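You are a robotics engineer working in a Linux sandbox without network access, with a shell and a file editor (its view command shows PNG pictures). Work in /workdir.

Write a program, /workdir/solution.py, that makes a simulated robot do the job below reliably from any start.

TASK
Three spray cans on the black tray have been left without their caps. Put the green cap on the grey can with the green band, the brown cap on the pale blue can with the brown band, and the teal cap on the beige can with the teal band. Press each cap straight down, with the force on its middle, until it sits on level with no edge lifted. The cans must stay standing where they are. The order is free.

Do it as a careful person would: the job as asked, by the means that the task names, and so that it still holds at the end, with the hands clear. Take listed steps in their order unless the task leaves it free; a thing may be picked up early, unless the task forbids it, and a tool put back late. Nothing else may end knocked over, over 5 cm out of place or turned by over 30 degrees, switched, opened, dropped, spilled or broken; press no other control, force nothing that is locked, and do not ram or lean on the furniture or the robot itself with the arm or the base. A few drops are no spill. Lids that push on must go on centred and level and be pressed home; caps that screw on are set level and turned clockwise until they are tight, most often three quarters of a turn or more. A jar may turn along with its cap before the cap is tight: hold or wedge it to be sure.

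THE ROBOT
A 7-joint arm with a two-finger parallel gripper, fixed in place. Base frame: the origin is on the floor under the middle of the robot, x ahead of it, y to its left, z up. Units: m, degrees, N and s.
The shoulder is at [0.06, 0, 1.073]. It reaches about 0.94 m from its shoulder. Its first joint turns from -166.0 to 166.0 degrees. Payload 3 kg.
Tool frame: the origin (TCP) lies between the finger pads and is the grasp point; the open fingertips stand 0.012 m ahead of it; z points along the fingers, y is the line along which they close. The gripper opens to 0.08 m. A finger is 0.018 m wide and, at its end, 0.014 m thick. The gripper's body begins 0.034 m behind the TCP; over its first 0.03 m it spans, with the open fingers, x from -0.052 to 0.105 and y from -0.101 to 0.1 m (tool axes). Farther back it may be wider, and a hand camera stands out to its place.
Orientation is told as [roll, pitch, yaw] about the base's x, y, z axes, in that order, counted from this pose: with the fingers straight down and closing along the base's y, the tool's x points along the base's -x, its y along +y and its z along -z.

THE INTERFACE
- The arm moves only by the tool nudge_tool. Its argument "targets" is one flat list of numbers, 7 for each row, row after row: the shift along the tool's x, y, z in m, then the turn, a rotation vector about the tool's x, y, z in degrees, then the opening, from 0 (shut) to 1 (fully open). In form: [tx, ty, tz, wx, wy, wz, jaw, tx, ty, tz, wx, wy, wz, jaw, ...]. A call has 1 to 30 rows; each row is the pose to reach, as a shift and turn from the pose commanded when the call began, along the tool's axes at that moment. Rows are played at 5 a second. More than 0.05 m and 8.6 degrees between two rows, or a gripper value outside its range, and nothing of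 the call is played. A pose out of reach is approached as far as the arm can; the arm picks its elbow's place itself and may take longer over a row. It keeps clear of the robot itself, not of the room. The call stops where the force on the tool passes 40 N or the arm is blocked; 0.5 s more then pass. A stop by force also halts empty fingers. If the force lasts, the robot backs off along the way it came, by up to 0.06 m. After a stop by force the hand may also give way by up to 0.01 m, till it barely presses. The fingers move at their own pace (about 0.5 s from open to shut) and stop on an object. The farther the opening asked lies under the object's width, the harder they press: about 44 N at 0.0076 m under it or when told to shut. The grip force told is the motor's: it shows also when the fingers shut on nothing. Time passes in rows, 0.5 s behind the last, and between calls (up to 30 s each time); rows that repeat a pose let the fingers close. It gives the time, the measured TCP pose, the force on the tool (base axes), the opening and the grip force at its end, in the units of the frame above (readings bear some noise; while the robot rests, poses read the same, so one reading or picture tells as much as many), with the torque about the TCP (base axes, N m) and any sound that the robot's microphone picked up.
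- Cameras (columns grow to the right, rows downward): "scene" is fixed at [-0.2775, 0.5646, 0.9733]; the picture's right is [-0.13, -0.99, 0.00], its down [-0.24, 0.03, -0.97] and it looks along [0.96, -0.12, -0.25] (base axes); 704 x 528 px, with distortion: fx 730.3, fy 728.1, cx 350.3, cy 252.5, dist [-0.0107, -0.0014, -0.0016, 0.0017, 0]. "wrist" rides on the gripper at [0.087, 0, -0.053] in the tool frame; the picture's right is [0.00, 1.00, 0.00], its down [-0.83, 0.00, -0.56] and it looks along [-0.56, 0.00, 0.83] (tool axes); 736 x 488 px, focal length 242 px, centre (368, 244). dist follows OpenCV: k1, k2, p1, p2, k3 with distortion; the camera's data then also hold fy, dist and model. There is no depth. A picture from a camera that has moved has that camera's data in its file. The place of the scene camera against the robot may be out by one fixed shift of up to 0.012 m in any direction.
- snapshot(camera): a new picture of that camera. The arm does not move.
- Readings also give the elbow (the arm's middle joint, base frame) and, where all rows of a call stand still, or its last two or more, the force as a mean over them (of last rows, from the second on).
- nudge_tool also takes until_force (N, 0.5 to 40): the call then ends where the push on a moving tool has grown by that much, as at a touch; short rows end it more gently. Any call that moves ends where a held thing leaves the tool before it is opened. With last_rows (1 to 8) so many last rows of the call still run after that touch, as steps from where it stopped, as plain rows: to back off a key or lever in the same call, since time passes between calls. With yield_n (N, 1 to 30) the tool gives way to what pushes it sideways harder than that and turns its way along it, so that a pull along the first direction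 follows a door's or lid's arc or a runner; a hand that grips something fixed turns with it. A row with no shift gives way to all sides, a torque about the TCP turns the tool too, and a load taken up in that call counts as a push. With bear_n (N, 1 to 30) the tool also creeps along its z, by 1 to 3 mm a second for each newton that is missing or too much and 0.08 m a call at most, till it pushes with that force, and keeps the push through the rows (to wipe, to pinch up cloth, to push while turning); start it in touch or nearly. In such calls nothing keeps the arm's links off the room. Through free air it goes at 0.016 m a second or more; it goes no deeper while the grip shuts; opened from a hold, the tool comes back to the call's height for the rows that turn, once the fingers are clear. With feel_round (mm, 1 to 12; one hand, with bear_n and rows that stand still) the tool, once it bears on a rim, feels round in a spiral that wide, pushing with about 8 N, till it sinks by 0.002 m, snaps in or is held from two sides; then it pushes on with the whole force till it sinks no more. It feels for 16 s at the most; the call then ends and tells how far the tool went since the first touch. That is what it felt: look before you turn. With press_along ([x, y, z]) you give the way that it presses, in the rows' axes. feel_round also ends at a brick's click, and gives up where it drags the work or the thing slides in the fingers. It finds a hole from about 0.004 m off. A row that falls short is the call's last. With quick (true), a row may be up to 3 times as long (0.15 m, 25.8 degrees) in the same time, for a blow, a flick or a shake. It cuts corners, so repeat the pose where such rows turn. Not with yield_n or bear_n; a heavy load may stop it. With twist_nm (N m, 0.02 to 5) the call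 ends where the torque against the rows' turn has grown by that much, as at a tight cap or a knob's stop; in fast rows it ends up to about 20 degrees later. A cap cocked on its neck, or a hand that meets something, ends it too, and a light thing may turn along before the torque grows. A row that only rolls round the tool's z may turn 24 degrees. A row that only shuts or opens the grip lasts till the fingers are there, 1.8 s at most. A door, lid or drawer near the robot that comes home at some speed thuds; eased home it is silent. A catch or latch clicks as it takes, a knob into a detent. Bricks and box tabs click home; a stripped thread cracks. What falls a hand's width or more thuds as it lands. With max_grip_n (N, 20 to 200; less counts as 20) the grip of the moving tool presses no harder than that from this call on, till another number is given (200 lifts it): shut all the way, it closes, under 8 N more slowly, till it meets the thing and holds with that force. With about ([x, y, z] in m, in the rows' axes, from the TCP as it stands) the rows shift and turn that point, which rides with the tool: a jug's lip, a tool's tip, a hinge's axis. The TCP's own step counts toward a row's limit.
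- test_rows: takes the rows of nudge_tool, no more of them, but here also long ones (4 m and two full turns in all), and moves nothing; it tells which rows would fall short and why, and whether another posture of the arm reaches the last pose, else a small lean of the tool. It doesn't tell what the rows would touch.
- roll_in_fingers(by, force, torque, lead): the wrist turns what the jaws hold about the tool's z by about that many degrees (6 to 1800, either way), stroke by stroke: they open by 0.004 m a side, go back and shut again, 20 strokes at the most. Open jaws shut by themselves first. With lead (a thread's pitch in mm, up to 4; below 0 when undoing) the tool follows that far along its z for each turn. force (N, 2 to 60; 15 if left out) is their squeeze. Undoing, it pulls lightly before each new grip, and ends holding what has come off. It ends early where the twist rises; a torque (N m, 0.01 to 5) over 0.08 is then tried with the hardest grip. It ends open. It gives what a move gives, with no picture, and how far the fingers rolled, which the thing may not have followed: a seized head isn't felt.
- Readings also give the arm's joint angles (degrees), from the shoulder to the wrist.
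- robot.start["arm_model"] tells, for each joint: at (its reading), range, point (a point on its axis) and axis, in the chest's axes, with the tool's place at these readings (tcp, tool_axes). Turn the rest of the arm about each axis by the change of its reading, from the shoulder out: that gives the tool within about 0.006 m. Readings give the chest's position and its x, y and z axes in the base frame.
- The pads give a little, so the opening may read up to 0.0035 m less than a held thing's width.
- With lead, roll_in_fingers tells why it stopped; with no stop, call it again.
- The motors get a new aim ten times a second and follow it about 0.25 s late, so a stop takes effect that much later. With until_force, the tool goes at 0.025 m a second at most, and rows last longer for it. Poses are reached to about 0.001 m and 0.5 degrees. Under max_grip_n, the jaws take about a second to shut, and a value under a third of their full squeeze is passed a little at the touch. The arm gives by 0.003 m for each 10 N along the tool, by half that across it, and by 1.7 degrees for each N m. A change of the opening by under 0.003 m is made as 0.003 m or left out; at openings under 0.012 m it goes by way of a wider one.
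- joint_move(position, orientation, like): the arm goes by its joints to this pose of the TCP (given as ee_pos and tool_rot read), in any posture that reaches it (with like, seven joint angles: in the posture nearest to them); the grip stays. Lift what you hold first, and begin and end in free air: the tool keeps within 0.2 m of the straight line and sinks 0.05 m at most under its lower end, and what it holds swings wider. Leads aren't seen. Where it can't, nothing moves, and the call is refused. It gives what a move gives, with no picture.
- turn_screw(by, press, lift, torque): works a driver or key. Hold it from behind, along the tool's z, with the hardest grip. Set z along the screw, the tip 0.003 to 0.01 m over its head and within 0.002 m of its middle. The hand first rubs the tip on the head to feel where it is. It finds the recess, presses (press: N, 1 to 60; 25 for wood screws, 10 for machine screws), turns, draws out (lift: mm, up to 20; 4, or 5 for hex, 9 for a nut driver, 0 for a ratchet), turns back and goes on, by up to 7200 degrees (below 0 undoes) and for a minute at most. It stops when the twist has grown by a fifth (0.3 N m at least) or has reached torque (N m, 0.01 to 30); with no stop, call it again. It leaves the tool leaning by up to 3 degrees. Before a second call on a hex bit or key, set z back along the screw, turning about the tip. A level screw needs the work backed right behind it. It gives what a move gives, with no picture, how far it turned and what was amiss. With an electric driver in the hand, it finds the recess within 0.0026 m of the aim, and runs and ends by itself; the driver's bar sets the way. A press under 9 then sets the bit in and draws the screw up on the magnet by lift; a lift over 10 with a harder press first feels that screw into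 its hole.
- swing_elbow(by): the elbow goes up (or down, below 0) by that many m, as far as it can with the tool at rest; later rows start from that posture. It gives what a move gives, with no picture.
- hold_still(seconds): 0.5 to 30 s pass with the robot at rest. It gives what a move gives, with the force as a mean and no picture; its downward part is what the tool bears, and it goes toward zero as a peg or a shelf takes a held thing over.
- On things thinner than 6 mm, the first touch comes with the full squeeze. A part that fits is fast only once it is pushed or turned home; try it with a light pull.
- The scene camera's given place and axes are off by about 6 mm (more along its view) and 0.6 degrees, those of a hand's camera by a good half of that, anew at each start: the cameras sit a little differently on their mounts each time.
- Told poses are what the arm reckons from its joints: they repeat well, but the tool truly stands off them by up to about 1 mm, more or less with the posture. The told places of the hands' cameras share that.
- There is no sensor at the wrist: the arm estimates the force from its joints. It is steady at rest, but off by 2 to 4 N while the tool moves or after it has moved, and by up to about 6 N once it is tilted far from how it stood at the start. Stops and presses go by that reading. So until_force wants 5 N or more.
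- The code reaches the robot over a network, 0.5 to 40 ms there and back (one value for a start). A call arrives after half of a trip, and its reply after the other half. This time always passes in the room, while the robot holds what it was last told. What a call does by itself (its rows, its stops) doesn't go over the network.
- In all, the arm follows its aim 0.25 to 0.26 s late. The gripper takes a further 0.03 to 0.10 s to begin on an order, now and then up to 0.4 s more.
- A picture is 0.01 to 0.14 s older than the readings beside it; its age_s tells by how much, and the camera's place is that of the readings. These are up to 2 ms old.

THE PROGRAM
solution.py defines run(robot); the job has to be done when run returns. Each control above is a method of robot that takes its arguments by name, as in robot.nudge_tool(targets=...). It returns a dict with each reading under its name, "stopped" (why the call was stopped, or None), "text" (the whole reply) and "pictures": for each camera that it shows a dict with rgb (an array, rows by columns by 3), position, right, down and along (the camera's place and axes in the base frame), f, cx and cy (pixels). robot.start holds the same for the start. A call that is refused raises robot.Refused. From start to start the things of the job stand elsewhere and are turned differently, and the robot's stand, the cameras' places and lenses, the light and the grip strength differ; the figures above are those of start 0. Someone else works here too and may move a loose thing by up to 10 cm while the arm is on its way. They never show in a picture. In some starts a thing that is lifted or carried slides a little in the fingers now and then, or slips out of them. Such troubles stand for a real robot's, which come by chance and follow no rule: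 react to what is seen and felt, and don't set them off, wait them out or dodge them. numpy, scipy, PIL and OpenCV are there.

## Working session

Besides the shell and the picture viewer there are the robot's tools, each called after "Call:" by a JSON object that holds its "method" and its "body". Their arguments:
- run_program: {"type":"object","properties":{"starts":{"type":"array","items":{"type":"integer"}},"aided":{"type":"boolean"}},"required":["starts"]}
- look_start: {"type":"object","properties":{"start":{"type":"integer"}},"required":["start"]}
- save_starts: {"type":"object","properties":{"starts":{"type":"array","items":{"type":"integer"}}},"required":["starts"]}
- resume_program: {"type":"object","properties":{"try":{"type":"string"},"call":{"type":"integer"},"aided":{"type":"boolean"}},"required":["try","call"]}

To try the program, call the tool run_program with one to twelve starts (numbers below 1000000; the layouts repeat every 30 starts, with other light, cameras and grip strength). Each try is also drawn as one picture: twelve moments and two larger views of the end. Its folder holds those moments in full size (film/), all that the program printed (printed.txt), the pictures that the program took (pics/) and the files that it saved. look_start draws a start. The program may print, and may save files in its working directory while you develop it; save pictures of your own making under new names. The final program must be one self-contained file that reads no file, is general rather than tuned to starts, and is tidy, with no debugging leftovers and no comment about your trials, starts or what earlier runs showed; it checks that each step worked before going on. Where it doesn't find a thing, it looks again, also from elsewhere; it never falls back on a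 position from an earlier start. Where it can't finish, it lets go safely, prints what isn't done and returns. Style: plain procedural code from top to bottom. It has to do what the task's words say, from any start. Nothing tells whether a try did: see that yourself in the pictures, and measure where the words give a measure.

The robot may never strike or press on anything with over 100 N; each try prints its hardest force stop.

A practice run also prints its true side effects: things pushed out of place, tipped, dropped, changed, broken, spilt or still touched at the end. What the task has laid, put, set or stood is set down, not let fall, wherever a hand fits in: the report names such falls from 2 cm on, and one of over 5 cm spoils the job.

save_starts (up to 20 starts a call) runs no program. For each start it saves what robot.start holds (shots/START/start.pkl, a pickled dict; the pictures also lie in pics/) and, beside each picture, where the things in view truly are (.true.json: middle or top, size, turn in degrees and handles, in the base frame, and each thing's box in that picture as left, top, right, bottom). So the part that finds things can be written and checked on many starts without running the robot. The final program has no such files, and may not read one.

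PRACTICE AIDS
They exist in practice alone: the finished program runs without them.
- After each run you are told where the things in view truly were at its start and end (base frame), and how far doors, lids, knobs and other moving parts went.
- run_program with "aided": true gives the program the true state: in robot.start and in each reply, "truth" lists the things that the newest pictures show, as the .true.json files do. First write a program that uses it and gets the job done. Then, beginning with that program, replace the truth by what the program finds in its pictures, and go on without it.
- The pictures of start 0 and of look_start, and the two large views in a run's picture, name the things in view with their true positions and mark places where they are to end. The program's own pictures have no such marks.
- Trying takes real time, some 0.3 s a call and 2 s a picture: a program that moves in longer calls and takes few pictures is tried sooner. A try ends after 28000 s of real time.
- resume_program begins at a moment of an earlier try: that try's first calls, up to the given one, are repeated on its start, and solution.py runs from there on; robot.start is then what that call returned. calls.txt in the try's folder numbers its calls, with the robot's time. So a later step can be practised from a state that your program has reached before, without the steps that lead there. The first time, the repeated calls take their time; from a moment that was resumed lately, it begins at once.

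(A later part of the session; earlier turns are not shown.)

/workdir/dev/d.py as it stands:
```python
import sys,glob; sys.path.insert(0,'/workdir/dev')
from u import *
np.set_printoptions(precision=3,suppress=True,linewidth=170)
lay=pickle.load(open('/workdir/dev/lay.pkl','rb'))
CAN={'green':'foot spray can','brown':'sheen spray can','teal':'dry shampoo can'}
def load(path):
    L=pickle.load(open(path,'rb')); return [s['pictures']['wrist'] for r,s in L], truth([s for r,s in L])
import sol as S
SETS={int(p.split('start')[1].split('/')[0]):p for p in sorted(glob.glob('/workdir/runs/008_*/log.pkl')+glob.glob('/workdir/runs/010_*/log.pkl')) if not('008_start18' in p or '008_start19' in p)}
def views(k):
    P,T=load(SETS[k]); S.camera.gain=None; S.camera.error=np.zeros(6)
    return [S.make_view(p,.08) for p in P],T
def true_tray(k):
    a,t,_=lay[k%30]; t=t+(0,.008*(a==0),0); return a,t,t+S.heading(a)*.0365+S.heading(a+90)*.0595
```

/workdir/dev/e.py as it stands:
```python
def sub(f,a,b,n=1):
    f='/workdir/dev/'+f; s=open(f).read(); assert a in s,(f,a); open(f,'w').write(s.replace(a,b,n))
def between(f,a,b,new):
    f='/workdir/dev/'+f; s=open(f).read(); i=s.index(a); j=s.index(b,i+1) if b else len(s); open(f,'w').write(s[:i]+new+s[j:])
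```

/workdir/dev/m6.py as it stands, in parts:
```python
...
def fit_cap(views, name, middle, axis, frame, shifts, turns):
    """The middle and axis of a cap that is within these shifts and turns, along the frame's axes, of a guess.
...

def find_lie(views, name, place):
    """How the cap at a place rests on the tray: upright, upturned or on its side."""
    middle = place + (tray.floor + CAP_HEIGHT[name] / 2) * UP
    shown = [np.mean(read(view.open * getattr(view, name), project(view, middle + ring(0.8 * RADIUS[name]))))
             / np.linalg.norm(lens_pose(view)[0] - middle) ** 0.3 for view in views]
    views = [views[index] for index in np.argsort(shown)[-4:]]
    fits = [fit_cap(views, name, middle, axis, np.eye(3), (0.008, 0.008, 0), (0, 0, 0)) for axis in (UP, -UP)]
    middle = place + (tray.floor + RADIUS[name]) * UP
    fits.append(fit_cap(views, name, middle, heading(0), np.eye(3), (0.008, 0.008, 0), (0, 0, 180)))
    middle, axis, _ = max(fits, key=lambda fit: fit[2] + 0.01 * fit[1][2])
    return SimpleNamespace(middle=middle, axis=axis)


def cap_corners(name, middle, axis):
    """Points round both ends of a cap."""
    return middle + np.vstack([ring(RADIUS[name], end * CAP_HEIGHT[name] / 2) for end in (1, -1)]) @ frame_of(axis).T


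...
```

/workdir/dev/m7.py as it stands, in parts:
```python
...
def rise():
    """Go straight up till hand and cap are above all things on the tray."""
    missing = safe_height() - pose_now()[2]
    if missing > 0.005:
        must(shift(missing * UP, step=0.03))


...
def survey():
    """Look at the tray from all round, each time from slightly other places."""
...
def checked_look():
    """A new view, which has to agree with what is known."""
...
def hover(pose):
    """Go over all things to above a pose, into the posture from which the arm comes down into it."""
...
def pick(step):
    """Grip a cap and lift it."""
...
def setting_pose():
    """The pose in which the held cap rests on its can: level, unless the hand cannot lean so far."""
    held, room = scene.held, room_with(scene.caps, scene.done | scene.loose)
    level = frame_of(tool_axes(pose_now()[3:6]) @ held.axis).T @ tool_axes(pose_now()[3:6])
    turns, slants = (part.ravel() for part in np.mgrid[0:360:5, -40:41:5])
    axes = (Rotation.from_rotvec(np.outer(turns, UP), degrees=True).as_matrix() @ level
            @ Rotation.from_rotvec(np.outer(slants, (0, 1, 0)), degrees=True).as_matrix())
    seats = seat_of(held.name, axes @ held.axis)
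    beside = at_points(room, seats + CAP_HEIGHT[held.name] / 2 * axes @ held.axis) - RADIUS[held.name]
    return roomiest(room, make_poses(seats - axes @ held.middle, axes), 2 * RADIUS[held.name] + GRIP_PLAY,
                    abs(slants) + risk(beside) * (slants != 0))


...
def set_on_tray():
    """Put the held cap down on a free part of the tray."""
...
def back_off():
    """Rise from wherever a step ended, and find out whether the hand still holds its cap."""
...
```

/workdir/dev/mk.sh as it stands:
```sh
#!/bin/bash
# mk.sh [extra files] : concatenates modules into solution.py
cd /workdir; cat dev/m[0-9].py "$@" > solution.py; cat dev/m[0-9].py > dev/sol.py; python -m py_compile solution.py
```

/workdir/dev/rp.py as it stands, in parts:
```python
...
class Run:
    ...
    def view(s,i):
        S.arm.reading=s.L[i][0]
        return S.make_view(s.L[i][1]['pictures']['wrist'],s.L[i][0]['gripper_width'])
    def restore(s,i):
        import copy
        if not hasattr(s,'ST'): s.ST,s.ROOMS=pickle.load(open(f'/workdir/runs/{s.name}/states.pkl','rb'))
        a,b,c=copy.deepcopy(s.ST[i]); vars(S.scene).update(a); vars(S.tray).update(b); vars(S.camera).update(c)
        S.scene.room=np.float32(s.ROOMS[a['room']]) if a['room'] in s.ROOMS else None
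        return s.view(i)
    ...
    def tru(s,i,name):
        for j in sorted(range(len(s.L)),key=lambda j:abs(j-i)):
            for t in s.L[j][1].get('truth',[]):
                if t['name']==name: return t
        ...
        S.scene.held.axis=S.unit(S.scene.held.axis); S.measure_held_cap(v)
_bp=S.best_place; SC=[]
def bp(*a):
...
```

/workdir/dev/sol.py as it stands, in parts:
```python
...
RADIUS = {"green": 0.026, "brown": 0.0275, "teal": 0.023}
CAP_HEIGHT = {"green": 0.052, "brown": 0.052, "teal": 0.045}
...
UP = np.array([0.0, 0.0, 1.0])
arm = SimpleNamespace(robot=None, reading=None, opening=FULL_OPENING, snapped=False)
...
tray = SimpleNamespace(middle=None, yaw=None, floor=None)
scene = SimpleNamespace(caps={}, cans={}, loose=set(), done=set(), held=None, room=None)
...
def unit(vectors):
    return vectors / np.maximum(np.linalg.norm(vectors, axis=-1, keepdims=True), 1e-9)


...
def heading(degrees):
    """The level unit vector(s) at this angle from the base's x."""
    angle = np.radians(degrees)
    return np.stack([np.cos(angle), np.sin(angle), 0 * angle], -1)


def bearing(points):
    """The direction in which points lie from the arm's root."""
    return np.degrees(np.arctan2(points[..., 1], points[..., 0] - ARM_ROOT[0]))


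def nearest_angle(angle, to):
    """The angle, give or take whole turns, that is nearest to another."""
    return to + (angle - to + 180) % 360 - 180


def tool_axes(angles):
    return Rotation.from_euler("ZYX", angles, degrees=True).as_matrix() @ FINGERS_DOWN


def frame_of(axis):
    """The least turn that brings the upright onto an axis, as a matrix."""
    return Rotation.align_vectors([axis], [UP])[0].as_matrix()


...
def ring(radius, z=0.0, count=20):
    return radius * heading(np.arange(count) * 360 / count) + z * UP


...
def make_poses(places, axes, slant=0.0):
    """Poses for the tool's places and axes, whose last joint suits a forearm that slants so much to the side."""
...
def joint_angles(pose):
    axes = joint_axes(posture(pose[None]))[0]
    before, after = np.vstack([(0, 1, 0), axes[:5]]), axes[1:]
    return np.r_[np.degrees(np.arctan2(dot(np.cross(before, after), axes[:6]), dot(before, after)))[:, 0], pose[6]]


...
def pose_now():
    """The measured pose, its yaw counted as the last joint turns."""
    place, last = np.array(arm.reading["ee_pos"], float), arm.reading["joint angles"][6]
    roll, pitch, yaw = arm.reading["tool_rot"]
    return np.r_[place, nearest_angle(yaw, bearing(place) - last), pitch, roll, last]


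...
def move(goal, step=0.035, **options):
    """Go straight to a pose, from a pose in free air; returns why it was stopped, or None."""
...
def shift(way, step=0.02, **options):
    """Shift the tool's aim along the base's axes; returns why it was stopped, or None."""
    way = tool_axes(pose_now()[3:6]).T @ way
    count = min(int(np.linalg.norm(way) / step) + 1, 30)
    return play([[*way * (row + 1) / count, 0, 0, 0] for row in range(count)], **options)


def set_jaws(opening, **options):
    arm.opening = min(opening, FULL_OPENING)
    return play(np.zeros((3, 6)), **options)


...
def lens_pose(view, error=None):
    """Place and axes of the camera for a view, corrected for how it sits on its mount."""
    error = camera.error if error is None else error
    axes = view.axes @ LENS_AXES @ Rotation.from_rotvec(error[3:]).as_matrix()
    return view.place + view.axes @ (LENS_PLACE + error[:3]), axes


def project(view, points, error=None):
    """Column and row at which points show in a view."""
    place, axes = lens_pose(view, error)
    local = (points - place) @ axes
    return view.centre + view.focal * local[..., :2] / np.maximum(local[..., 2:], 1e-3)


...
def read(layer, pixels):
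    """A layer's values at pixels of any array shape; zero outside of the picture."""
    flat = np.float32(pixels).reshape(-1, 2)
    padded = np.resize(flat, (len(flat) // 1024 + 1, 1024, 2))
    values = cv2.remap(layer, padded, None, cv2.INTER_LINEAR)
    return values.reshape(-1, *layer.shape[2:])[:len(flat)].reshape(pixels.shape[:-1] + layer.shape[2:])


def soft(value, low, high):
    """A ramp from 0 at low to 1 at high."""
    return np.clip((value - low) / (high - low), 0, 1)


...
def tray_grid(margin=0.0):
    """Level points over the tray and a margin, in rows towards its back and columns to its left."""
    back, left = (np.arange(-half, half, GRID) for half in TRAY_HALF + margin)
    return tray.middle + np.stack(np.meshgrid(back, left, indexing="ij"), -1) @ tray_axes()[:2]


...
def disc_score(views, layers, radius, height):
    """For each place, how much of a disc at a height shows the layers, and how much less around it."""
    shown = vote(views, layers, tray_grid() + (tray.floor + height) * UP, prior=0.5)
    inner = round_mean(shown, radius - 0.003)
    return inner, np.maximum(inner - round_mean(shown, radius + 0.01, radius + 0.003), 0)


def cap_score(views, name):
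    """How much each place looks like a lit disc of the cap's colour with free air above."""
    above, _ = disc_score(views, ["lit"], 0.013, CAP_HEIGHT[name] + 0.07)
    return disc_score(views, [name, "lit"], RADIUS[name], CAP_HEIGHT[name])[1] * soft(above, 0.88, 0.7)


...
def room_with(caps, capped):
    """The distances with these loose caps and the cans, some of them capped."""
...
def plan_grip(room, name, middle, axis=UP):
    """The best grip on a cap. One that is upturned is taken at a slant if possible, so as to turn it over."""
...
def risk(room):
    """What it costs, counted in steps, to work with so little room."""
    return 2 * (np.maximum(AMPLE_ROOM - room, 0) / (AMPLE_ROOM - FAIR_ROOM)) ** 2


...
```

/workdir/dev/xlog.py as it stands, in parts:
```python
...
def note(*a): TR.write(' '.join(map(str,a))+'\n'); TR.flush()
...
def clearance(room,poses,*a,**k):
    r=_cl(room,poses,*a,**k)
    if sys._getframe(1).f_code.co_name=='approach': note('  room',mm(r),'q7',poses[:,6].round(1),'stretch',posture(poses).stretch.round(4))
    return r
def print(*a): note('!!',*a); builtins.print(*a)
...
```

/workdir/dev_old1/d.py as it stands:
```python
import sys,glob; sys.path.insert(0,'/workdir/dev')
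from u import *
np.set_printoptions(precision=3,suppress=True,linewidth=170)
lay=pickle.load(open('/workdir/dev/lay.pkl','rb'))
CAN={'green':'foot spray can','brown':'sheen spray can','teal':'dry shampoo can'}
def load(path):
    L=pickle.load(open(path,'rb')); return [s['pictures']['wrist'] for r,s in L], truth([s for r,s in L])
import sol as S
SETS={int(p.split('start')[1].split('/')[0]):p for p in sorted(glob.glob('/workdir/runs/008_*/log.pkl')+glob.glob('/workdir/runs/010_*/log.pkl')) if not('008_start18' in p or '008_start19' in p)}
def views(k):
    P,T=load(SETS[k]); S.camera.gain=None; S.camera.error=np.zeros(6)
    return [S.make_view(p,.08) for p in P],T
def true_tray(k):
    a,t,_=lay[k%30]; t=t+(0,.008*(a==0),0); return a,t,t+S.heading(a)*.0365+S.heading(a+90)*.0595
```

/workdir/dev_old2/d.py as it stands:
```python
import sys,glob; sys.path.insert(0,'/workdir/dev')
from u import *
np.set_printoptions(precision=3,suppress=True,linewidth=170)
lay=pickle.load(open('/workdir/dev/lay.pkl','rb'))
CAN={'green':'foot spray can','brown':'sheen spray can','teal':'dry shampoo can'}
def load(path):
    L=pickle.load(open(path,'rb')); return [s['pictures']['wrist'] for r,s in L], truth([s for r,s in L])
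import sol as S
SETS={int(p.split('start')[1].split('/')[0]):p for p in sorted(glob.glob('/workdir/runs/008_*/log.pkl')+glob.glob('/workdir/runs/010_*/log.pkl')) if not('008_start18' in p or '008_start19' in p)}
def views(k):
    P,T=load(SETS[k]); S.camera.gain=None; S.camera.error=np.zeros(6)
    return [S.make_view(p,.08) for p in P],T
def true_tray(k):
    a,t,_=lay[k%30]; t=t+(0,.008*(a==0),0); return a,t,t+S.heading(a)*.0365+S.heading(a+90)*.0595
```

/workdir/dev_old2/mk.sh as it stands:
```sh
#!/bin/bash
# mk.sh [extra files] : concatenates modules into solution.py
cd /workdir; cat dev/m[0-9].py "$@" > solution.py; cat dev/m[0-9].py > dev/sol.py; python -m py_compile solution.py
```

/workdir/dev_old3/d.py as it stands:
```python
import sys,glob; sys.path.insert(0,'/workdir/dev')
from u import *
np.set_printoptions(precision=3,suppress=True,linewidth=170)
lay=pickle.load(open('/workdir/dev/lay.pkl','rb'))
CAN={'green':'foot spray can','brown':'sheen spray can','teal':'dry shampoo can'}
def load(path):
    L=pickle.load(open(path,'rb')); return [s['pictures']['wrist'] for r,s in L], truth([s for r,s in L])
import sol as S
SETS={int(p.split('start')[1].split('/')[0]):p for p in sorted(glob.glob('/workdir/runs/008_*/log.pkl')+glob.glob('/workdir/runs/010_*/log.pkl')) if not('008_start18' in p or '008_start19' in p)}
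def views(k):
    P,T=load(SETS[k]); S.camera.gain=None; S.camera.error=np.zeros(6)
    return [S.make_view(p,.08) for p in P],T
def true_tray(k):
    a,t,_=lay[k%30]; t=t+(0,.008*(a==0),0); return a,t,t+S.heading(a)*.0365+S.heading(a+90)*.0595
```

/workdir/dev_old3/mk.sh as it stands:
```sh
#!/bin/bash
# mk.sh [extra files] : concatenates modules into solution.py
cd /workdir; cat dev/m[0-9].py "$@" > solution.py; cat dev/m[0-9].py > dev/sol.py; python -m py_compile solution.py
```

```bash
cd /workdir/dev; cat u.py | head -20; cat > t31.py <<'E'
from rp import *
tiles=[]
def crop(v,m):
    p=S.project(v,m); d=np.linalg.norm(S.lens_pose(v)[0]-m); h=int(242*.05/d)+2
    im=np.uint8(np.clip(v.rgb*1.5,0,255)); c=cv2.getRectSubPix(im,(2*h,2*h),tuple(map(float,p)))
    return cv2.resize(c,(128,128),interpolation=cv2.INTER_CUBIC)
for run,name,idx in (('025_start82','green',list(range(17,25))+[34,35]),('025_start82','teal',list(range(17,25))+[41,42]),('026_start86','green',range(32,42)),('026_start86','green',range(42,52))):
    r=Run(run); r.restore(idx[-1]); row=[]
    for i in idx:
        v=r.view(i); row.append(crop(v,np.array(r.tru(i,CAN[name]+' cap')['centre'])))
    tiles.append(np.hstack(row))
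cv2.imwrite('/tmp/a.png',np.vstack(tiles)[...,::-1])
E
python t31.py
```

```text
import numpy as np, cv2, pickle, json
from scipy.spatial.transform import Rotation as Rot
R0=np.diag([-1.,1,-1])
def toolR(r): return Rot.from_euler('xyz',r['tool_rot'],degrees=True).as_matrix()@R0
def proj(p,X):
    X=np.asarray(X,float); d=X-np.asarray(p['position'])
    x=d@np.asarray(p['right']); y=d@np.asarray(p['down']); z=d@np.asarray(p['along'])
    x=x/z;y=y/z
    if 'dist' in p:
        k1,k2,p1,p2,k3=p['dist']; r2=x*x+y*y; s=1+k1*r2+k2*r2*r2+k3*r2**3
        x,y=x*s+2*p1*x*y+p2*(r2+2*x*x), y*s+p1*(r2+2*y*y)+2*p2*x*y
    return np.stack([p['f']*x+p['cx'],p.get('fy',p['f'])*y+p['cy']],-1)
def start(s): return pickle.load(open(f'/workdir/shots/{s}/start.pkl','rb'))
def truth(log):
    T={}
    for r in log:
        for t in r.get('truth',[]): T.setdefault(t['name'],t)
    return T
def sheet(ims,n,path='/tmp/a.png',s=1):
    ims=[cv2.resize(i,None,fx=s,fy=s,interpolation=cv2.INTER_AREA if s<1 else cv2.INTER_CUBIC) for i in ims]
```

View /tmp/a.png

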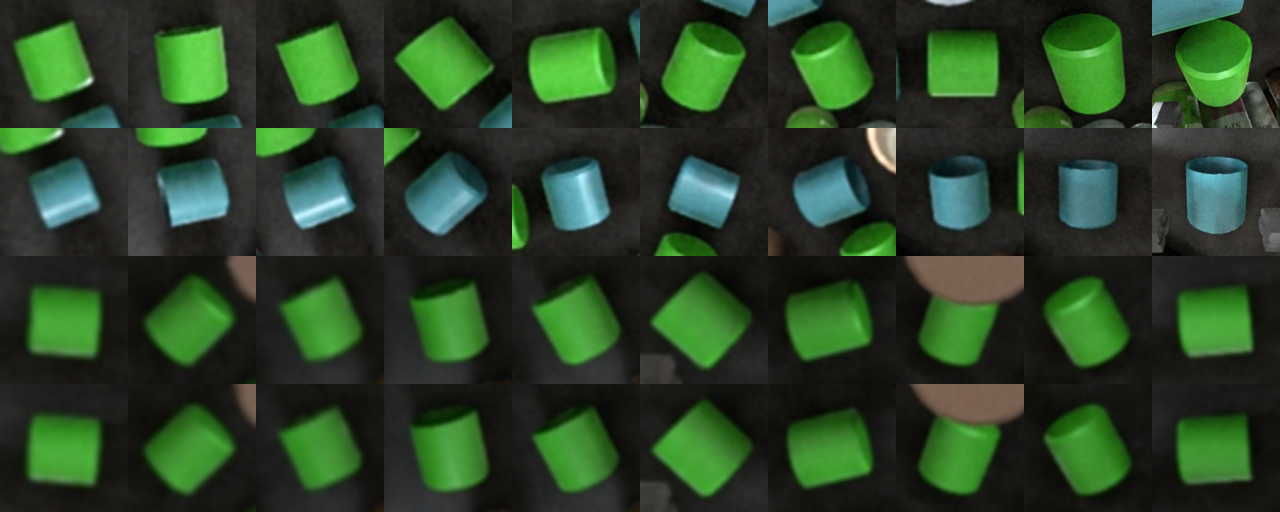

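```bash
cd /workdir/dev; cat > t32.py <<'E'
from rp import *
import re
def bright(V,name,m,a):
    end=m+S.CAP_HEIGHT[name]/2*a; vals=[];ws=[]
    for v in V:
        px=S.project(v,end+S.ring(.3*S.RADIUS[name],count=8)@S.frame_of(a).T)
        f=max(S.unit(S.lens_pose(v)[0]-end)@a,0)**2
        w=f*S.read(v.open*getattr(v,name),px).mean()+1e-6
        vals.append(S.read(v.value,px).mean()); ws.append(w)
    return np.average(vals,weights=ws),sum(ws)
for run in ('025_start82','026_start86','022_start82','023_start82'):
    r=Run(run); r.restore(0); last=None
    for line in open(f'/workdir/runs/{run}/trace.txt'):
        if line.startswith('  look'): last=int(line.split()[1])
        if line.startswith('  survey') and last+1<len(r.L):
            r.restore(last+1); V=[r.view(i) for i in range(last-9,last+1)]
            for n,c in S.scene.caps.items():
                if abs(c.axis[2])<.5: print(run,last,n,c.axis.round(2),'closed %.0f w%.2f'%bright(V,n,c.middle,c.axis),'open %.0f w%.2f'%bright(V,n,c.middle,-c.axis))
E
python t32.py
```

```text
025_start82 11 green [ 0.36 -0.93  0.  ] closed 56 w0.40 open 36 w0.06
025_start82 11 teal [ 0.95 -0.3   0.  ] closed 39 w0.18 open 28 w0.37
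025_start82 24 green [-0.2  -0.98  0.  ] closed 60 w0.48 open 54 w0.02
025_start82 24 teal [ 0.99 -0.12  0.  ] closed 32 w0.20 open 31 w0.33
026_start86 11 green [-0.79 -0.62  0.  ] closed 66 w0.34 open 35 w0.05
026_start86 41 green [0.78 0.62 0.  ] closed 28 w0.07 open 76 w0.19
026_start86 51 green [0.79 0.61 0.  ] closed 29 w0.10 open 72 w0.17
026_start86 61 green [-0.79 -0.62  0.  ] closed 70 w0.32 open 39 w0.05
026_start86 71 green [-0.79 -0.61  0.  ] closed 70 w0.23 open 39 w0.05
026_start86 81 green [-0.78 -0.62  0.  ] closed 72 w0.29 open 46 w0.02
026_start86 91 green [-0.79 -0.62  0.  ] closed 78 w0.24 open 37 w0.04
026_start86 101 green [-0.79 -0.61  0.  ] closed 74 w0.20 open 37 w0.07
026_start86 111 green [-0.79 -0.61  0.  ] closed 72 w0.29 open 46 w0.02
026_start86 121 green [-0.78 -0.62  0.  ] closed 73 w0.31 open 42 w0.04
026_start86 131 green [-0.78 -0.62  0.  ] closed 73 w0.25 open 40 w0.04
022_start82 11 green [ 0.36 -0.93  0.  ] closed 52 w0.40 open 34 w0.06
022_start82 11 teal [ 0.95 -0.32  0.  ] closed 35 w0.18 open 26 w0.36
023_start82 11 green [ 0.36 -0.93  0.  ] closed 57 w0.41 open 35 w0.06
023_start82 11 teal [ 0.95 -0.31  0.  ] closed 39 w0.17 open 27 w0.38
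023_start82 24 green [ 0.44 -0.9   0.  ] closed 62 w0.46 open 40 w0.04
023_start82 24 teal [ 0.95 -0.31  0.  ] closed 36 w0.18 open 24 w0.30
023_start82 46 teal [ 0.93 -0.35  0.  ] closed 43 w0.05 open 28 w0.13
023_start82 56 teal [ 0.95 -0.31  0.  ] closed 35 w0.08 open 27 w0.31
023_start82 66 teal [ 0.94 -0.33  0.  ] closed 41 w0.08 open 23 w0.32
023_start82 76 teal [ 0.95 -0.31  0.  ] closed 42 w0.04 open 22 w0.14
023_start82 86 teal [-0.96  0.3   0.  ] closed 43 w0.18 open 41 w0.08
023_start82 96 teal [ 0.95 -0.32  0.  ] closed 46 w0.15 open 35 w0.24
023_start82 106 teal [ 0.94 -0.34  0.  ] closed 37 w0.12 open 26 w0.22
023_start82 116 teal [ 0.95 -0.32  0.  ] closed 37 w0.12 open 23 w0.42
023_start82 129 teal [ 0.96 -0.29  0.  ] closed 39 w0.22 open 32 w0.27
```

```bash
cd /workdir/dev; python - <<'E'
from e import *
between('m6.py','def find_lie(','def cap_corners(','''def end_brightness(views, name, middle, axis):
    """How bright that end of a cap is to which an axis points."""
    end = middle + CAP_HEIGHT[name] / 2 * axis
    spot = end + ring(0.3 * RADIUS[name]) @ frame_of(axis).T
    weights = [max(unit(lens_pose(view)[0] - end) @ axis, 0) ** 2
               * read(view.open * getattr(view, name), project(view, spot)).mean() + 1e-6 for view in views]
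    return np.average([read(view.value, project(view, spot)).mean() for view in views], weights=weights)


def find_lie(views, name, place):
    """How the cap at a place rests on the tray: upright, upturned or on its side."""
    middle = place + (tray.floor + CAP_HEIGHT[name] / 2) * UP
    shown = [np.mean(read(view.open * getattr(view, name), project(view, middle + ring(0.8 * RADIUS[name]))))
             / np.linalg.norm(lens_pose(view)[0] - middle) ** 0.3 for view in views]
    best = [views[index] for index in np.argsort(shown)[-4:]]
    fits = [fit_cap(best, name, middle, axis, np.eye(3), (0.008, 0.008, 0), (0, 0, 0)) for axis in (UP, -UP)]
    middle = place + (tray.floor + RADIUS[name]) * UP
    fits.append(fit_cap(best, name, middle, heading(0), np.eye(3), (0.008, 0.008, 0), (0, 0, 180)))
    middle, axis, _ = max(fits, key=lambda fit: fit[2] + 0.01 * fit[1][2])
    if abs(axis[2]) < 0.5:
        # The open end is the darker one.
        closed_end, open_end = (end_brightness(views, name, middle, way) for way in (axis, -axis))
        axis = -axis if open_end > 1.1 * closed_end else axis
    return SimpleNamespace(middle=middle, axis=axis)


''')
sub('m7.py','abs(slants) + risk(beside) * (slants != 0))','2 * abs(slants) + risk(beside) * (slants != 0))')
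E
cat > x5.py <<'E'

def _run(robot):
    arm.robot, arm.reading = robot, robot.start
    survey()
    for name in ('teal','green'):
      try:
        cap=scene.caps[name]
        others={o:c for o,c in scene.caps.items() if o!=name}
        room=room_with(others,set())
        step=plan_grip(room,name,cap.middle,-cap.axis); step.axis=cap.axis
        if step.room<.002: continue
        pick(step); checked_look(); held=scene.held; ax=-held.axis
        level = frame_of(tool_axes(pose_now()[3:6]) @ ax).T @ tool_axes(pose_now()[3:6])
        turns, slants = (part.ravel() for part in np.mgrid[0:360:5, -30:31:5])
        axes = (Rotation.from_rotvec(np.outer(turns, UP), degrees=True).as_matrix() @ level @ Rotation.from_rotvec(np.outer(slants, (0, 1, 0)), degrees=True).as_matrix())
        best=None
        for z in np.arange(.01,.2,.01):
            poses=make_poses(cap.middle+z*UP-axes@held.middle,axes); r=clearance(room,poses,.07)
            c=np.where(r>.003,abs(slants)+100*z,999); i=c.argmin()
            if best is None or c[i]<best[0]: best=(c[i],poses[i],z,slants[i])
        note('drop',best)
        if best[0]>900: set_on_tray(); continue
        hover(best[1]); move(best[1],until_force=8); set_jaws(.08); scene.held=None; rise(); survey()
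      except Trouble as e: print(e); back_off(); survey()
E
cd ..; dev/mk.sh dev/xlog.py dev/x5.py
```

```text
(no output)
```

Call:
{"method": "resume_program", "body": {"try": "runs/021_start82", "call": 92, "aided": true}}

```text
start 82: the program ran to its end; ended at 204 s after 25 calls; force stops 0; side effects: green can/cap tipped; dry shampoo can/cap tipped; picture: runs/027_start82/film.png
truly, at the start (base frame, m): foot spray can middle [0.338, 0.594, 0.649], turned -166.0 degrees; sheen spray can middle [0.412, 0.387, 0.644], turned 171.0 degrees; dry shampoo can middle [0.348, 0.477, 0.643], turned -2.0 degrees; dry shampoo can button middle [0.348, 0.477, 0.727], slid to -0.0 (shut 0.0, open 0.003); sheen spray can button middle [0.412, 0.387, 0.73], slid to -0.0 (shut 0.0, open 0.003); foot spray can button middle [0.338, 0.594, 0.74], slid to -0.0 (shut 0.0, open 0.003); toothbrush middle [0.282, 0.656, 0.664], turned 12.0 degrees; toothbrush middle [0.252, 0.669, 0.664], turned -60.0 degrees; dry shampoo can cap middle [0.428, 0.541, 0.588], turned 45.0 degrees; toothbrush middle [0.304, 0.681, 0.664], turned 85.0 degrees; dental floss box middle [0.192, 0.59, 0.583], turned 47.0 degrees; toothbrush middle [0.255, 0.701, 0.664], turned -131.0 degrees; toothbrush middle [0.287, 0.709, 0.664], turned 157.0 degrees; foam cleanser bottle pump middle [0.517, 0.65, 0.731], slid to -0.0 (shut 0.0, open 0.014); sun lotion bottle flip lid middle [0.479, 0.694, 0.747], turned to -0.0 degrees (shut 0.0, open 150.0); face mist bottle spray button middle [0.331, 0.747, 0.724], slid to -0.0 (shut 0.0, open 0.005)
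truly, at the end (base frame, m): foot spray can middle [0.338, 0.594, 0.649], turned -166.0 degrees; sheen spray can middle [0.412, 0.387, 0.644], turned 171.0 degrees; dry shampoo can middle [0.348, 0.477, 0.643], turned -2.0 degrees; foot spray can button middle [0.338, 0.594, 0.74], slid to -0.0 (shut 0.0, open 0.003); dry shampoo can button middle [0.348, 0.477, 0.727], slid to -0.0 (shut 0.0, open 0.003); sun lotion bottle flip lid middle [0.479, 0.694, 0.747], turned to -0.0 degrees (shut 0.0, open 150.0); setting spray can cap middle [0.434, 0.726, 0.719], turned 5.0 degrees; foam cleanser bottle pump middle [0.517, 0.65, 0.731], slid to -0.0 (shut 0.0, open 0.014); toothbrush middle [0.282, 0.656, 0.664], turned 12.0 degrees; face mist bottle spray button middle [0.331, 0.747, 0.724], slid to -0.0 (shut 0.0, open 0.005); toothbrush middle [0.304, 0.681, 0.664], turned 85.0 degrees; toothbrush middle [0.252, 0.669, 0.664], turned -60.0 degrees; toothbrush middle [0.287, 0.709, 0.664], turned 157.0 degrees; sheen spray can button middle [0.412, 0.387, 0.73], slid to -0.0 (shut 0.0, open 0.003); toothbrush middle [0.255, 0.701, 0.664], turned -131.0 degrees; coffee scrub tube middle [0.383, 0.715, 0.663], turned 80.0 degrees
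truly, parts that move: dry shampoo can button slides from 0 (shut) to 3 (open) mm: -0 at the start, -0 to -0 on the way, -0 at the end; sheen spray can button slides from 0 (shut) to 3 (open) mm: -0 at the start, -0 to -0 on the way, -0 at the end; foot spray can button slides from 0 (shut) to 3 (open) mm: -0 at the start, -0 to -0 on the way, -0 at the end; foam cleanser bottle pump slides from 0 (shut) to 14 (open) mm: -0 at the start, -0 to -0 on the way, -0 at the end; sun lotion bottle flip lid turns from 0 (shut) to 150 (open) degrees: -0 at the start, -0 to -0 on the way, -0 at the end; face mist bottle spray button slides from 0 (shut) to 5 (open) mm: -0 at the start, -0 to -0 on the way, -0 at the end; body oil spray spray button slides from 0 (shut) to 5 (open) mm: -0 at the start, -0 to -0 on the way, -0 at the end; leave-in spray spray button slides from 0 (shut) to 5 (open) mm: -0 at the start, -0 to -0 on the way, -0 at the end
```

```bash
cd /workdir; d=$(ls -d runs/* | tail -1); echo $d; grep "find_lie\|^!!\|^pick\|^drop\|tilt0.0 q\|q0" $d/trace.txt | cut -c1-170; tail -3 $d/calls.txt
```

```text
runs/027_start82
  fit_cap green d[1.7,1.8,0.0] tilt0.0 q0.30
  fit_cap green d[1.7,-0.4,0.0] tilt0.0 q0.29
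  fit_cap green d[2.3,-0.5,0.0] tilt69.1 q0.47
  find_lie green [ 0.36 -0.93  0.  ] true None
  fit_cap brown d[-0.2,-0.1,0.0] tilt0.0 q0.57
  fit_cap brown d[-0.2,-0.1,0.0] tilt0.0 q0.51
  fit_cap brown d[-1.1,-0.9,0.0] tilt0.0 q0.15
  find_lie brown [0. 0. 1.] true None
  fit_cap teal d[-0.0,0.0,0.0] tilt0.0 q0.35
  fit_cap teal d[-0.0,0.1,0.0] tilt0.0 q0.31
  fit_cap teal d[0.7,0.8,0.0] tilt17.8 q0.42
  find_lie teal [ 0.95 -0.31  0.  ] true None
115 201.7 s snapshot
116 204.4 s nudge_tool
117 204.5 s snapshot
```

```bash
cd /workdir/dev; cat > x5.py <<'E'

def _run(robot):
    arm.robot, arm.reading = robot, robot.start
    survey()
    for name in ('teal','green'):
      try:
        cap=scene.caps[name]
        others={o:c for o,c in scene.caps.items() if o!=name}
        room=room_with(others,set())
        step=plan_grip(room,name,cap.middle,cap.axis)
        if step.room<.002: continue
        pick(step); checked_look(); held=scene.held; ax=-held.axis; back=pose_now()
        level = frame_of(tool_axes(pose_now()[3:6]) @ ax).T @ tool_axes(pose_now()[3:6])
        turns, slants = (part.ravel() for part in np.mgrid[0:360:5, -30:31:5])
        axes = (Rotation.from_rotvec(np.outer(turns, UP), degrees=True).as_matrix() @ level @ Rotation.from_rotvec(np.outer(slants, (0, 1, 0)), degrees=True).as_matrix())
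        z=.30
        places=cap.middle+z*UP-axes@held.middle
        poses=make_poses(places,axes); r=clearance(room,poses,.07,limits=False)
        c=np.where(r>.02,abs(slants)+.01*abs(nearest_angle(np.degrees(np.arctan2(axes[:,1,2],axes[:,0,2]))-bearing(cap.middle),0)),999)
        shift(.15*UP); up=pose_now()
        for i in np.argsort(c)[:40]:
            try: arm.reading=robot.joint_move(position=places[i].tolist(),orientation=poses[i,5:2:-1].tolist())
            except robot.Refused as e: note('ref',str(e)[:80]); continue
            note('drop',slants[i],poses[i],arm.reading['stopped'],arm.reading['joint angles']); break
        else: set_on_tray(); continue
        for z in np.arange(.29,0,-.01):
            p=poses[i:i+1]-(.3-z)*np.eye(7)[2]
            if clearance(room,p,.07,limits=False)[0]<.03: break
        note('z',z); shift((z+.01-.3)*UP,until_force=8); set_jaws(.08); scene.held=None; shift((.3-z)*UP)
        arm.reading=robot.joint_move(position=up[:3].tolist(),orientation=up[5:2:-1].tolist(),like=joint_angles(up).tolist()); survey(); note('true',tru(name))
      except Trouble as e: print(e); back_off(); survey()
E
cd ..; dev/mk.sh dev/xlog.py dev/x5.py
```

```text
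(no output)
```

Call:
{"method": "resume_program", "body": {"try": "runs/021_start82", "call": 92, "aided": true}}

```text
start 82: the program ran to its end; ended at 356 s after 93 calls; force stops 0; side effects: green can/cap tipped; dry shampoo can/cap tipped; picture: runs/028_start82/film.png
truly, at the start (base frame, m): foot spray can middle [0.338, 0.594, 0.649], turned -166.0 degrees; sheen spray can middle [0.412, 0.387, 0.644], turned 171.0 degrees; dry shampoo can middle [0.348, 0.477, 0.643], turned -2.0 degrees; dry shampoo can button middle [0.348, 0.477, 0.727], slid to -0.0 (shut 0.0, open 0.003); sheen spray can button middle [0.412, 0.387, 0.73], slid to -0.0 (shut 0.0, open 0.003); foot spray can button middle [0.338, 0.594, 0.74], slid to -0.0 (shut 0.0, open 0.003); toothbrush middle [0.282, 0.656, 0.664], turned 12.0 degrees; toothbrush middle [0.252, 0.669, 0.664], turned -60.0 degrees; dry shampoo can cap middle [0.428, 0.541, 0.588], turned 45.0 degrees; toothbrush middle [0.304, 0.681, 0.664], turned 85.0 degrees; dental floss box middle [0.192, 0.59, 0.583], turned 47.0 degrees; toothbrush middle [0.255, 0.701, 0.664], turned -131.0 degrees; toothbrush middle [0.287, 0.709, 0.664], turned 157.0 degrees; foam cleanser bottle pump middle [0.517, 0.65, 0.731], slid to -0.0 (shut 0.0, open 0.014); sun lotion bottle flip lid middle [0.479, 0.694, 0.747], turned to -0.0 degrees (shut 0.0, open 150.0); face mist bottle spray button middle [0.331, 0.747, 0.724], slid to -0.0 (shut 0.0, open 0.005)
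truly, at the end (base frame, m): foot spray can middle [0.338, 0.594, 0.649], turned -166.0 degrees; sheen spray can middle [0.412, 0.387, 0.644], turned 171.0 degrees; dry shampoo can middle [0.348, 0.477, 0.643], turned -2.0 degrees; foot spray can button middle [0.338, 0.594, 0.74], slid to -0.0 (shut 0.0, open 0.003); dry shampoo can button middle [0.348, 0.477, 0.727], slid to -0.0 (shut 0.0, open 0.003); sun lotion bottle flip lid middle [0.479, 0.694, 0.747], turned to -0.0 degrees (shut 0.0, open 150.0); setting spray can cap middle [0.434, 0.726, 0.719], turned 5.0 degrees; toothbrush middle [0.282, 0.656, 0.664], turned 12.0 degrees; face mist bottle spray button middle [0.331, 0.747, 0.724], slid to -0.0 (shut 0.0, open 0.005); foam cleanser bottle pump middle [0.517, 0.65, 0.731], slid to -0.0 (shut 0.0, open 0.014); toothbrush middle [0.304, 0.681, 0.664], turned 85.0 degrees; toothbrush middle [0.252, 0.669, 0.664], turned -60.0 degrees; sheen spray can button middle [0.412, 0.387, 0.73], slid to -0.0 (shut 0.0, open 0.003); toothbrush middle [0.287, 0.709, 0.664], turned 157.0 degrees; toothbrush middle [0.255, 0.701, 0.664], turned -131.0 degrees; coffee scrub tube middle [0.383, 0.715, 0.663], turned 80.0 degrees
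truly, parts that move: dry shampoo can button slides from 0 (shut) to 3 (open) mm: -0 at the start, -0 to -0 on the way, -0 at the end; sheen spray can button slides from 0 (shut) to 3 (open) mm: -0 at the start, -0 to -0 on the way, -0 at the end; foot spray can button slides from 0 (shut) to 3 (open) mm: -0 at the start, -0 to -0 on the way, -0 at the end; foam cleanser bottle pump slides from 0 (shut) to 14 (open) mm: -0 at the start, -0 to -0 on the way, -0 at the end; sun lotion bottle flip lid turns from 0 (shut) to 150 (open) degrees: -0 at the start, -0 to -0 on the way, -0 at the end; face mist bottle spray button slides from 0 (shut) to 5 (open) mm: -0 at the start, -0 to -0 on the way, -0 at the end; body oil spray spray button slides from 0 (shut) to 5 (open) mm: -0 at the start, -0 to -0 on the way, -0 at the end; leave-in spray spray button slides from 0 (shut) to 5 (open) mm: -0 at the start, -0 to -0 on the way, -0 at the end
something has been moved on the tray
```

```bash
cd /workdir; d=$(ls -d runs/* | tail -1); echo $d; grep "find_lie\|^!!\|^pick\|^drop\|^ref\|^z\|^true\|q0" $d/trace.txt | cut -c1-200 | tail -n +13; tail -3 $d/calls.txt
```

```text
runs/028_start82
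pick teal  r4 [-62, 20, 5, 44]
  fit_cap teal d[0.1,1.0,0.0] tilt0.0 q0.35 | err [0.4,1.5,-0.3] tilt 90.0 true 90
  fit_cap teal d[-0.6,0.0,0.6] tilt0.0 q0.36 | err [0.4,1.2,-0.4] tilt 90.1 true 90
  fit_cap teal d[-0.7,0.0,0.7] tilt0.2 q0.36 | err [0.4,1.2,-0.5] tilt 90.3 true 90
drop 0 [   0.45010799    0.51561445    0.8721857    51.07945041   69.99135814
z 0.27999999999999997
  fit_cap green d[0.1,1.0,0.0] tilt0.0 q0.31
  fit_cap green d[2.6,0.6,0.0] tilt0.0 q0.30
  fit_cap green d[1.7,-0.6,0.0] tilt68.5 q0.45
  find_lie green [ 0.37 -0.93  0.  ] true None
  fit_cap brown d[-0.0,-0.0,0.0] tilt0.0 q0.58
  fit_cap brown d[-0.3,-0.2,0.0] tilt0.0 q0.52
  fit_cap brown d[0.1,-0.4,0.0] tilt0.0 q0.17
  find_lie brown [0. 0. 1.] true None
true None
pick green  r6 [-113, 11, 4, 109]
!! something has been moved on the tray
  fit_cap green d[0.9,-0.0,0.0] tilt0.0 q0.30
  fit_cap green d[0.9,-0.0,0.0] tilt0.0 q0.30
  fit_cap green d[0.6,-0.7,0.0] tilt68.8 q0.47
  find_lie green [ 0.36 -0.93  0.  ] true None
  fit_cap brown d[-0.0,-0.0,0.0] tilt0.0 q0.59
  fit_cap brown d[-0.1,-0.0,0.0] tilt0.0 q0.52
  fit_cap brown d[-0.2,-0.1,0.0] tilt0.0 q0.17
  find_lie brown [0. 0. 1.] true None
183 353.6 s snapshot
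184 356.4 s nudge_tool
185 356.4 s snapshot
```

```bash
cd /workdir/dev; grep "best_place" ../runs/028_start82/trace.txt | tr '\n' ' ' | sed 's/best_place//g'; cat > t33.py <<'E'
from rp import *
r=Run('028_start82'); print(len(r.L))
for i in (17,20,23,26,30): print(i,[t for t in r.L[i][1]['truth'] if 'dry shampoo can cap' in t['name']])
r.restore(26)
ims=[np.uint8(np.clip(r.view(i).rgb*1.5,0,255)) for i in (17,19,21,22,23,24)]
cv2.imwrite('/tmp/a.png',np.vstack([np.hstack(ims[:3]),np.hstack(ims[3:])])[::,::,::-1][::1,::1])
im=cv2.imread('/tmp/a.png'); cv2.imwrite('/tmp/a.png',cv2.resize(im,None,fx=.7,fy=.7,interpolation=cv2.INTER_AREA))
E
python t33.py
```

```text
   0.68    0.60    0.41    0.85    0.74    0.71    0.70    0.62    0.31    0.86    0.66    0.17    0.69    0.61    0.29    0.85    0.65    0.19 38
17 [{'name': 'dry shampoo can cap', 'centre': [0.453, 0.517, 0.588], 'size': [0.046, 0.046, 0.045], 'yaw': -170.0, 'tilt': 180, 'foot_top_z': [0.566, 0.611]}]
20 []
23 [{'name': 'dry shampoo can cap', 'centre': [0.453, 0.517, 0.588], 'size': [0.046, 0.046, 0.045], 'yaw': -170.0, 'tilt': 180, 'foot_top_z': [0.566, 0.611]}]
26 []
30 []
```

View /tmp/a.png

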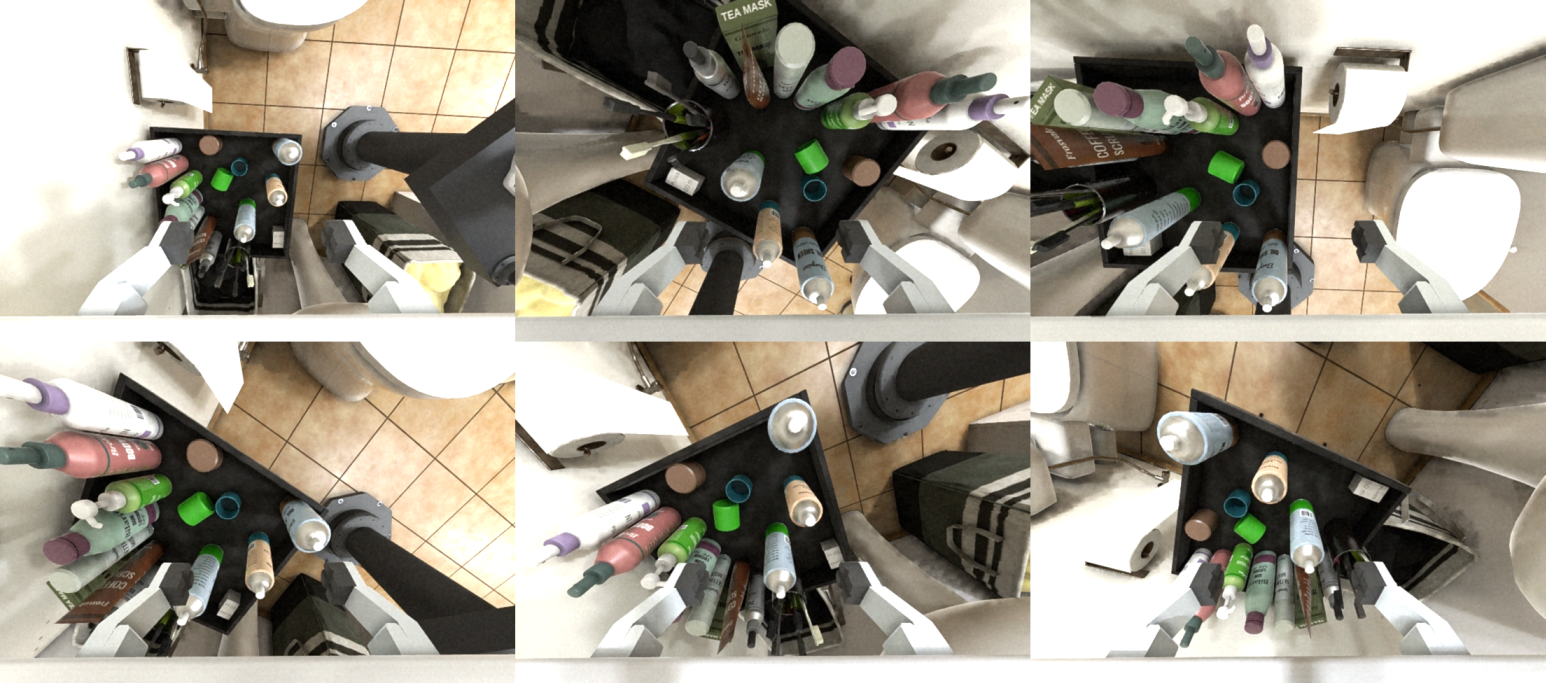

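```bash
cd /workdir/dev; cat > t34.py <<'E'
from rp import *
import glob,os
def score2(V,name):
    above,_=S.disc_score(V,["lit"],0.013,S.CAP_HEIGHT[name]+.07)
    return S.disc_score(V,[name],S.RADIUS[name],S.CAP_HEIGHT[name])[1]*S.soft(above,.88,.7)
def test(run,last):
    r=Run(run); r.restore(min(last+1,len(r.L)-1)); V=[r.view(i) for i in range(last-9,last+1)]; out=[]
    for name in S.NAMES:
        t=r.tru(last,CAN[name]+' cap')
        if t is None or t['centre'][2]>.62: continue
        s1,s2=S.cap_score(V,name),score2(V,name); g=S.tray_grid()
        far=np.linalg.norm((g-t['centre'])[...,:2],axis=-1)>.04
        pl,sc=_bp(s2,S.RADIUS[name])
        m=np.array(t['centre']); 
        # end vs wall brightness
        e=S.end_brightness(V,name,m,S.UP)
        rim=np.mean([np.percentile(S.read(v.value*getattr(v,name),S.project(v,m+np.vstack([S.ring(S.RADIUS[name]*k,S.CAP_HEIGHT[name]/2) for k in (.9,.95,1)]))),80) for v in V[3:]])
        out.append('%s t%d lit %.2f/%.2f raw %.2f/%.2f e%.0f end %.0f rim %.0f'%(name[0],t['tilt'],_bp(s1*~far,S.RADIUS[name])[1],_bp(s1*far,S.RADIUS[name])[1],_bp(s2*~far,S.RADIUS[name])[1],_bp(s2*far,S.RADIUS[name])[1],1000*np.linalg.norm((pl-m)[:2]),e,rim))
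    print(run[4:],' | '.join(out),flush=True)
from rp import _bp
test('028_start82',25); test('028_start82',36)
for d in sorted(glob.glob('/workdir/runs/019_*')+glob.glob('/workdir/runs/020_*')): test(os.path.basename(d),11)
E
python t34.py
```

```text
start82 g t90 lit 0.62/0.21 raw 0.53/0.20 e4 end 124 rim 122 | b t0 lit 0.86/0.15 raw 0.60/0.17 e1 end 104 rim 86 | t t180 lit 0.17/0.05 raw 0.56/0.08 e1 end 22 rim 68
start82 g t90 lit 0.63/0.27 raw 0.56/0.26 e4 end 127 rim 121 | b t0 lit 0.86/0.16 raw 0.62/0.18 e1 end 104 rim 89 | t t180 lit 0.18/0.06 raw 0.57/0.15 e1 end 23 rim 70
start75 g t0 lit 0.79/0.09 raw 0.68/0.14 e1 end 109 rim 103 | b t0 lit 0.88/0.17 raw 0.67/0.21 e1 end 90 rim 81 | t t0 lit 0.86/0.06 raw 0.71/0.14 e1 end 105 rim 95
start76 g t0 lit 0.81/0.10 raw 0.67/0.13 e3 end 85 rim 85 | b t0 lit 0.90/0.16 raw 0.44/0.25 e2 end 70 rim 65 | t t0 lit 0.94/0.01 raw 0.74/0.13 e1 end 75 rim 64
start77 g t0 lit 0.82/0.11 raw 0.68/0.15 e2 end 88 rim 89 | b t0 lit 0.89/0.16 raw 0.47/0.23 e1 end 75 rim 68 | t t0 lit 0.88/0.02 raw 0.74/0.11 e1 end 86 rim 81
start78 g t0 lit 0.84/0.08 raw 0.70/0.12 e1 end 81 rim 77 | b t0 lit 0.92/0.17 raw 0.71/0.22 e1 end 66 rim 53 | t t0 lit 0.88/0.05 raw 0.73/0.09 e2 end 80 rim 69
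start79 g t0 lit 0.78/0.17 raw 0.65/0.18 e1 end 109 rim 101 | b t0 lit 0.86/0.18 raw 0.55/0.21 e3 end 90 rim 79 | t t0 lit 0.88/0.08 raw 0.74/0.07 e2 end 96 rim 87
start80 g t0 lit 0.85/0.15 raw 0.68/0.18 e2 end 97 rim 87 | b t0 lit 0.88/0.17 raw 0.51/0.17 e1 end 84 rim 69 | t t0 lit 0.86/0.06 raw 0.74/0.10 e3 end 101 rim 90
start81 g t0 lit 0.77/0.19 raw 0.67/0.19 e1 end 119 rim 117 | b t0 lit 0.85/0.16 raw 0.63/0.19 e3 end 101 rim 89 | t t0 lit 0.91/0.04 raw 0.72/0.11 e2 end 81 rim 75
start82 g t0 lit 0.82/0.10 raw 0.70/0.16 e1 end 99 rim 97 | b t0 lit 0.90/0.17 raw 0.67/0.19 e1 end 82 rim 69 | t t0 lit 0.89/0.03 raw 0.73/0.13 e2 end 88 rim 79
start83 g t0 lit 0.83/0.09 raw 0.70/0.16 e0 end 81 rim 77 | b t0 lit 0.88/0.20 raw 0.61/0.22 e1 end 70 rim 60 | t t0 lit 0.93/0.02 raw 0.74/0.13 e1 end 72 rim 63
start84 g t0 lit 0.83/0.08 raw 0.71/0.19 e1 end 83 rim 80 | b t0 lit 0.90/0.22 raw 0.65/0.22 e0 end 69 rim 57 | t t0 lit 0.94/0.06 raw 0.74/0.12 e3 end 77 rim 66
start85 g t0 lit 0.79/0.16 raw 0.69/0.16 e3 end 112 rim 113 | b t0 lit 0.87/0.17 raw 0.55/0.20 e3 end 92 rim 85 | t t0 lit 0.88/0.05 raw 0.74/0.10 e3 end 107 rim 96
start86 g t0 lit 0.89/0.09 raw 0.66/0.15 e1 end 87 rim 75 | b t0 lit 0.91/0.17 raw 0.65/0.24 e3 end 72 rim 60 | t t0 lit 0.89/0.01 raw 0.71/0.15 e2 end 91 rim 77
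start87 g t0 lit 0.83/0.11 raw 0.67/0.14 e1 end 79 rim 75 | b t0 lit 0.90/0.16 raw 0.64/0.18 e1 end 66 rim 59 | t t0 lit 0.93/0.00 raw 0.73/0.11 e2 end 78 rim 68
start88 g t0 lit 0.80/0.07 raw 0.67/0.10 e3 end 106 rim 107 | b t0 lit 0.88/0.17 raw 0.50/0.24 e3 end 91 rim 85 | t t0 lit 0.86/0.04 raw 0.73/0.10 e3 end 107 rim 103
start89 g t0 lit 0.83/0.13 raw 0.67/0.14 e2 end 85 rim 83 | b t0 lit 0.88/0.19 raw 0.65/0.19 e2 end 70 rim 57 | t t0 lit 0.91/0.04 raw 0.73/0.12 e3 end 76 rim 62
```

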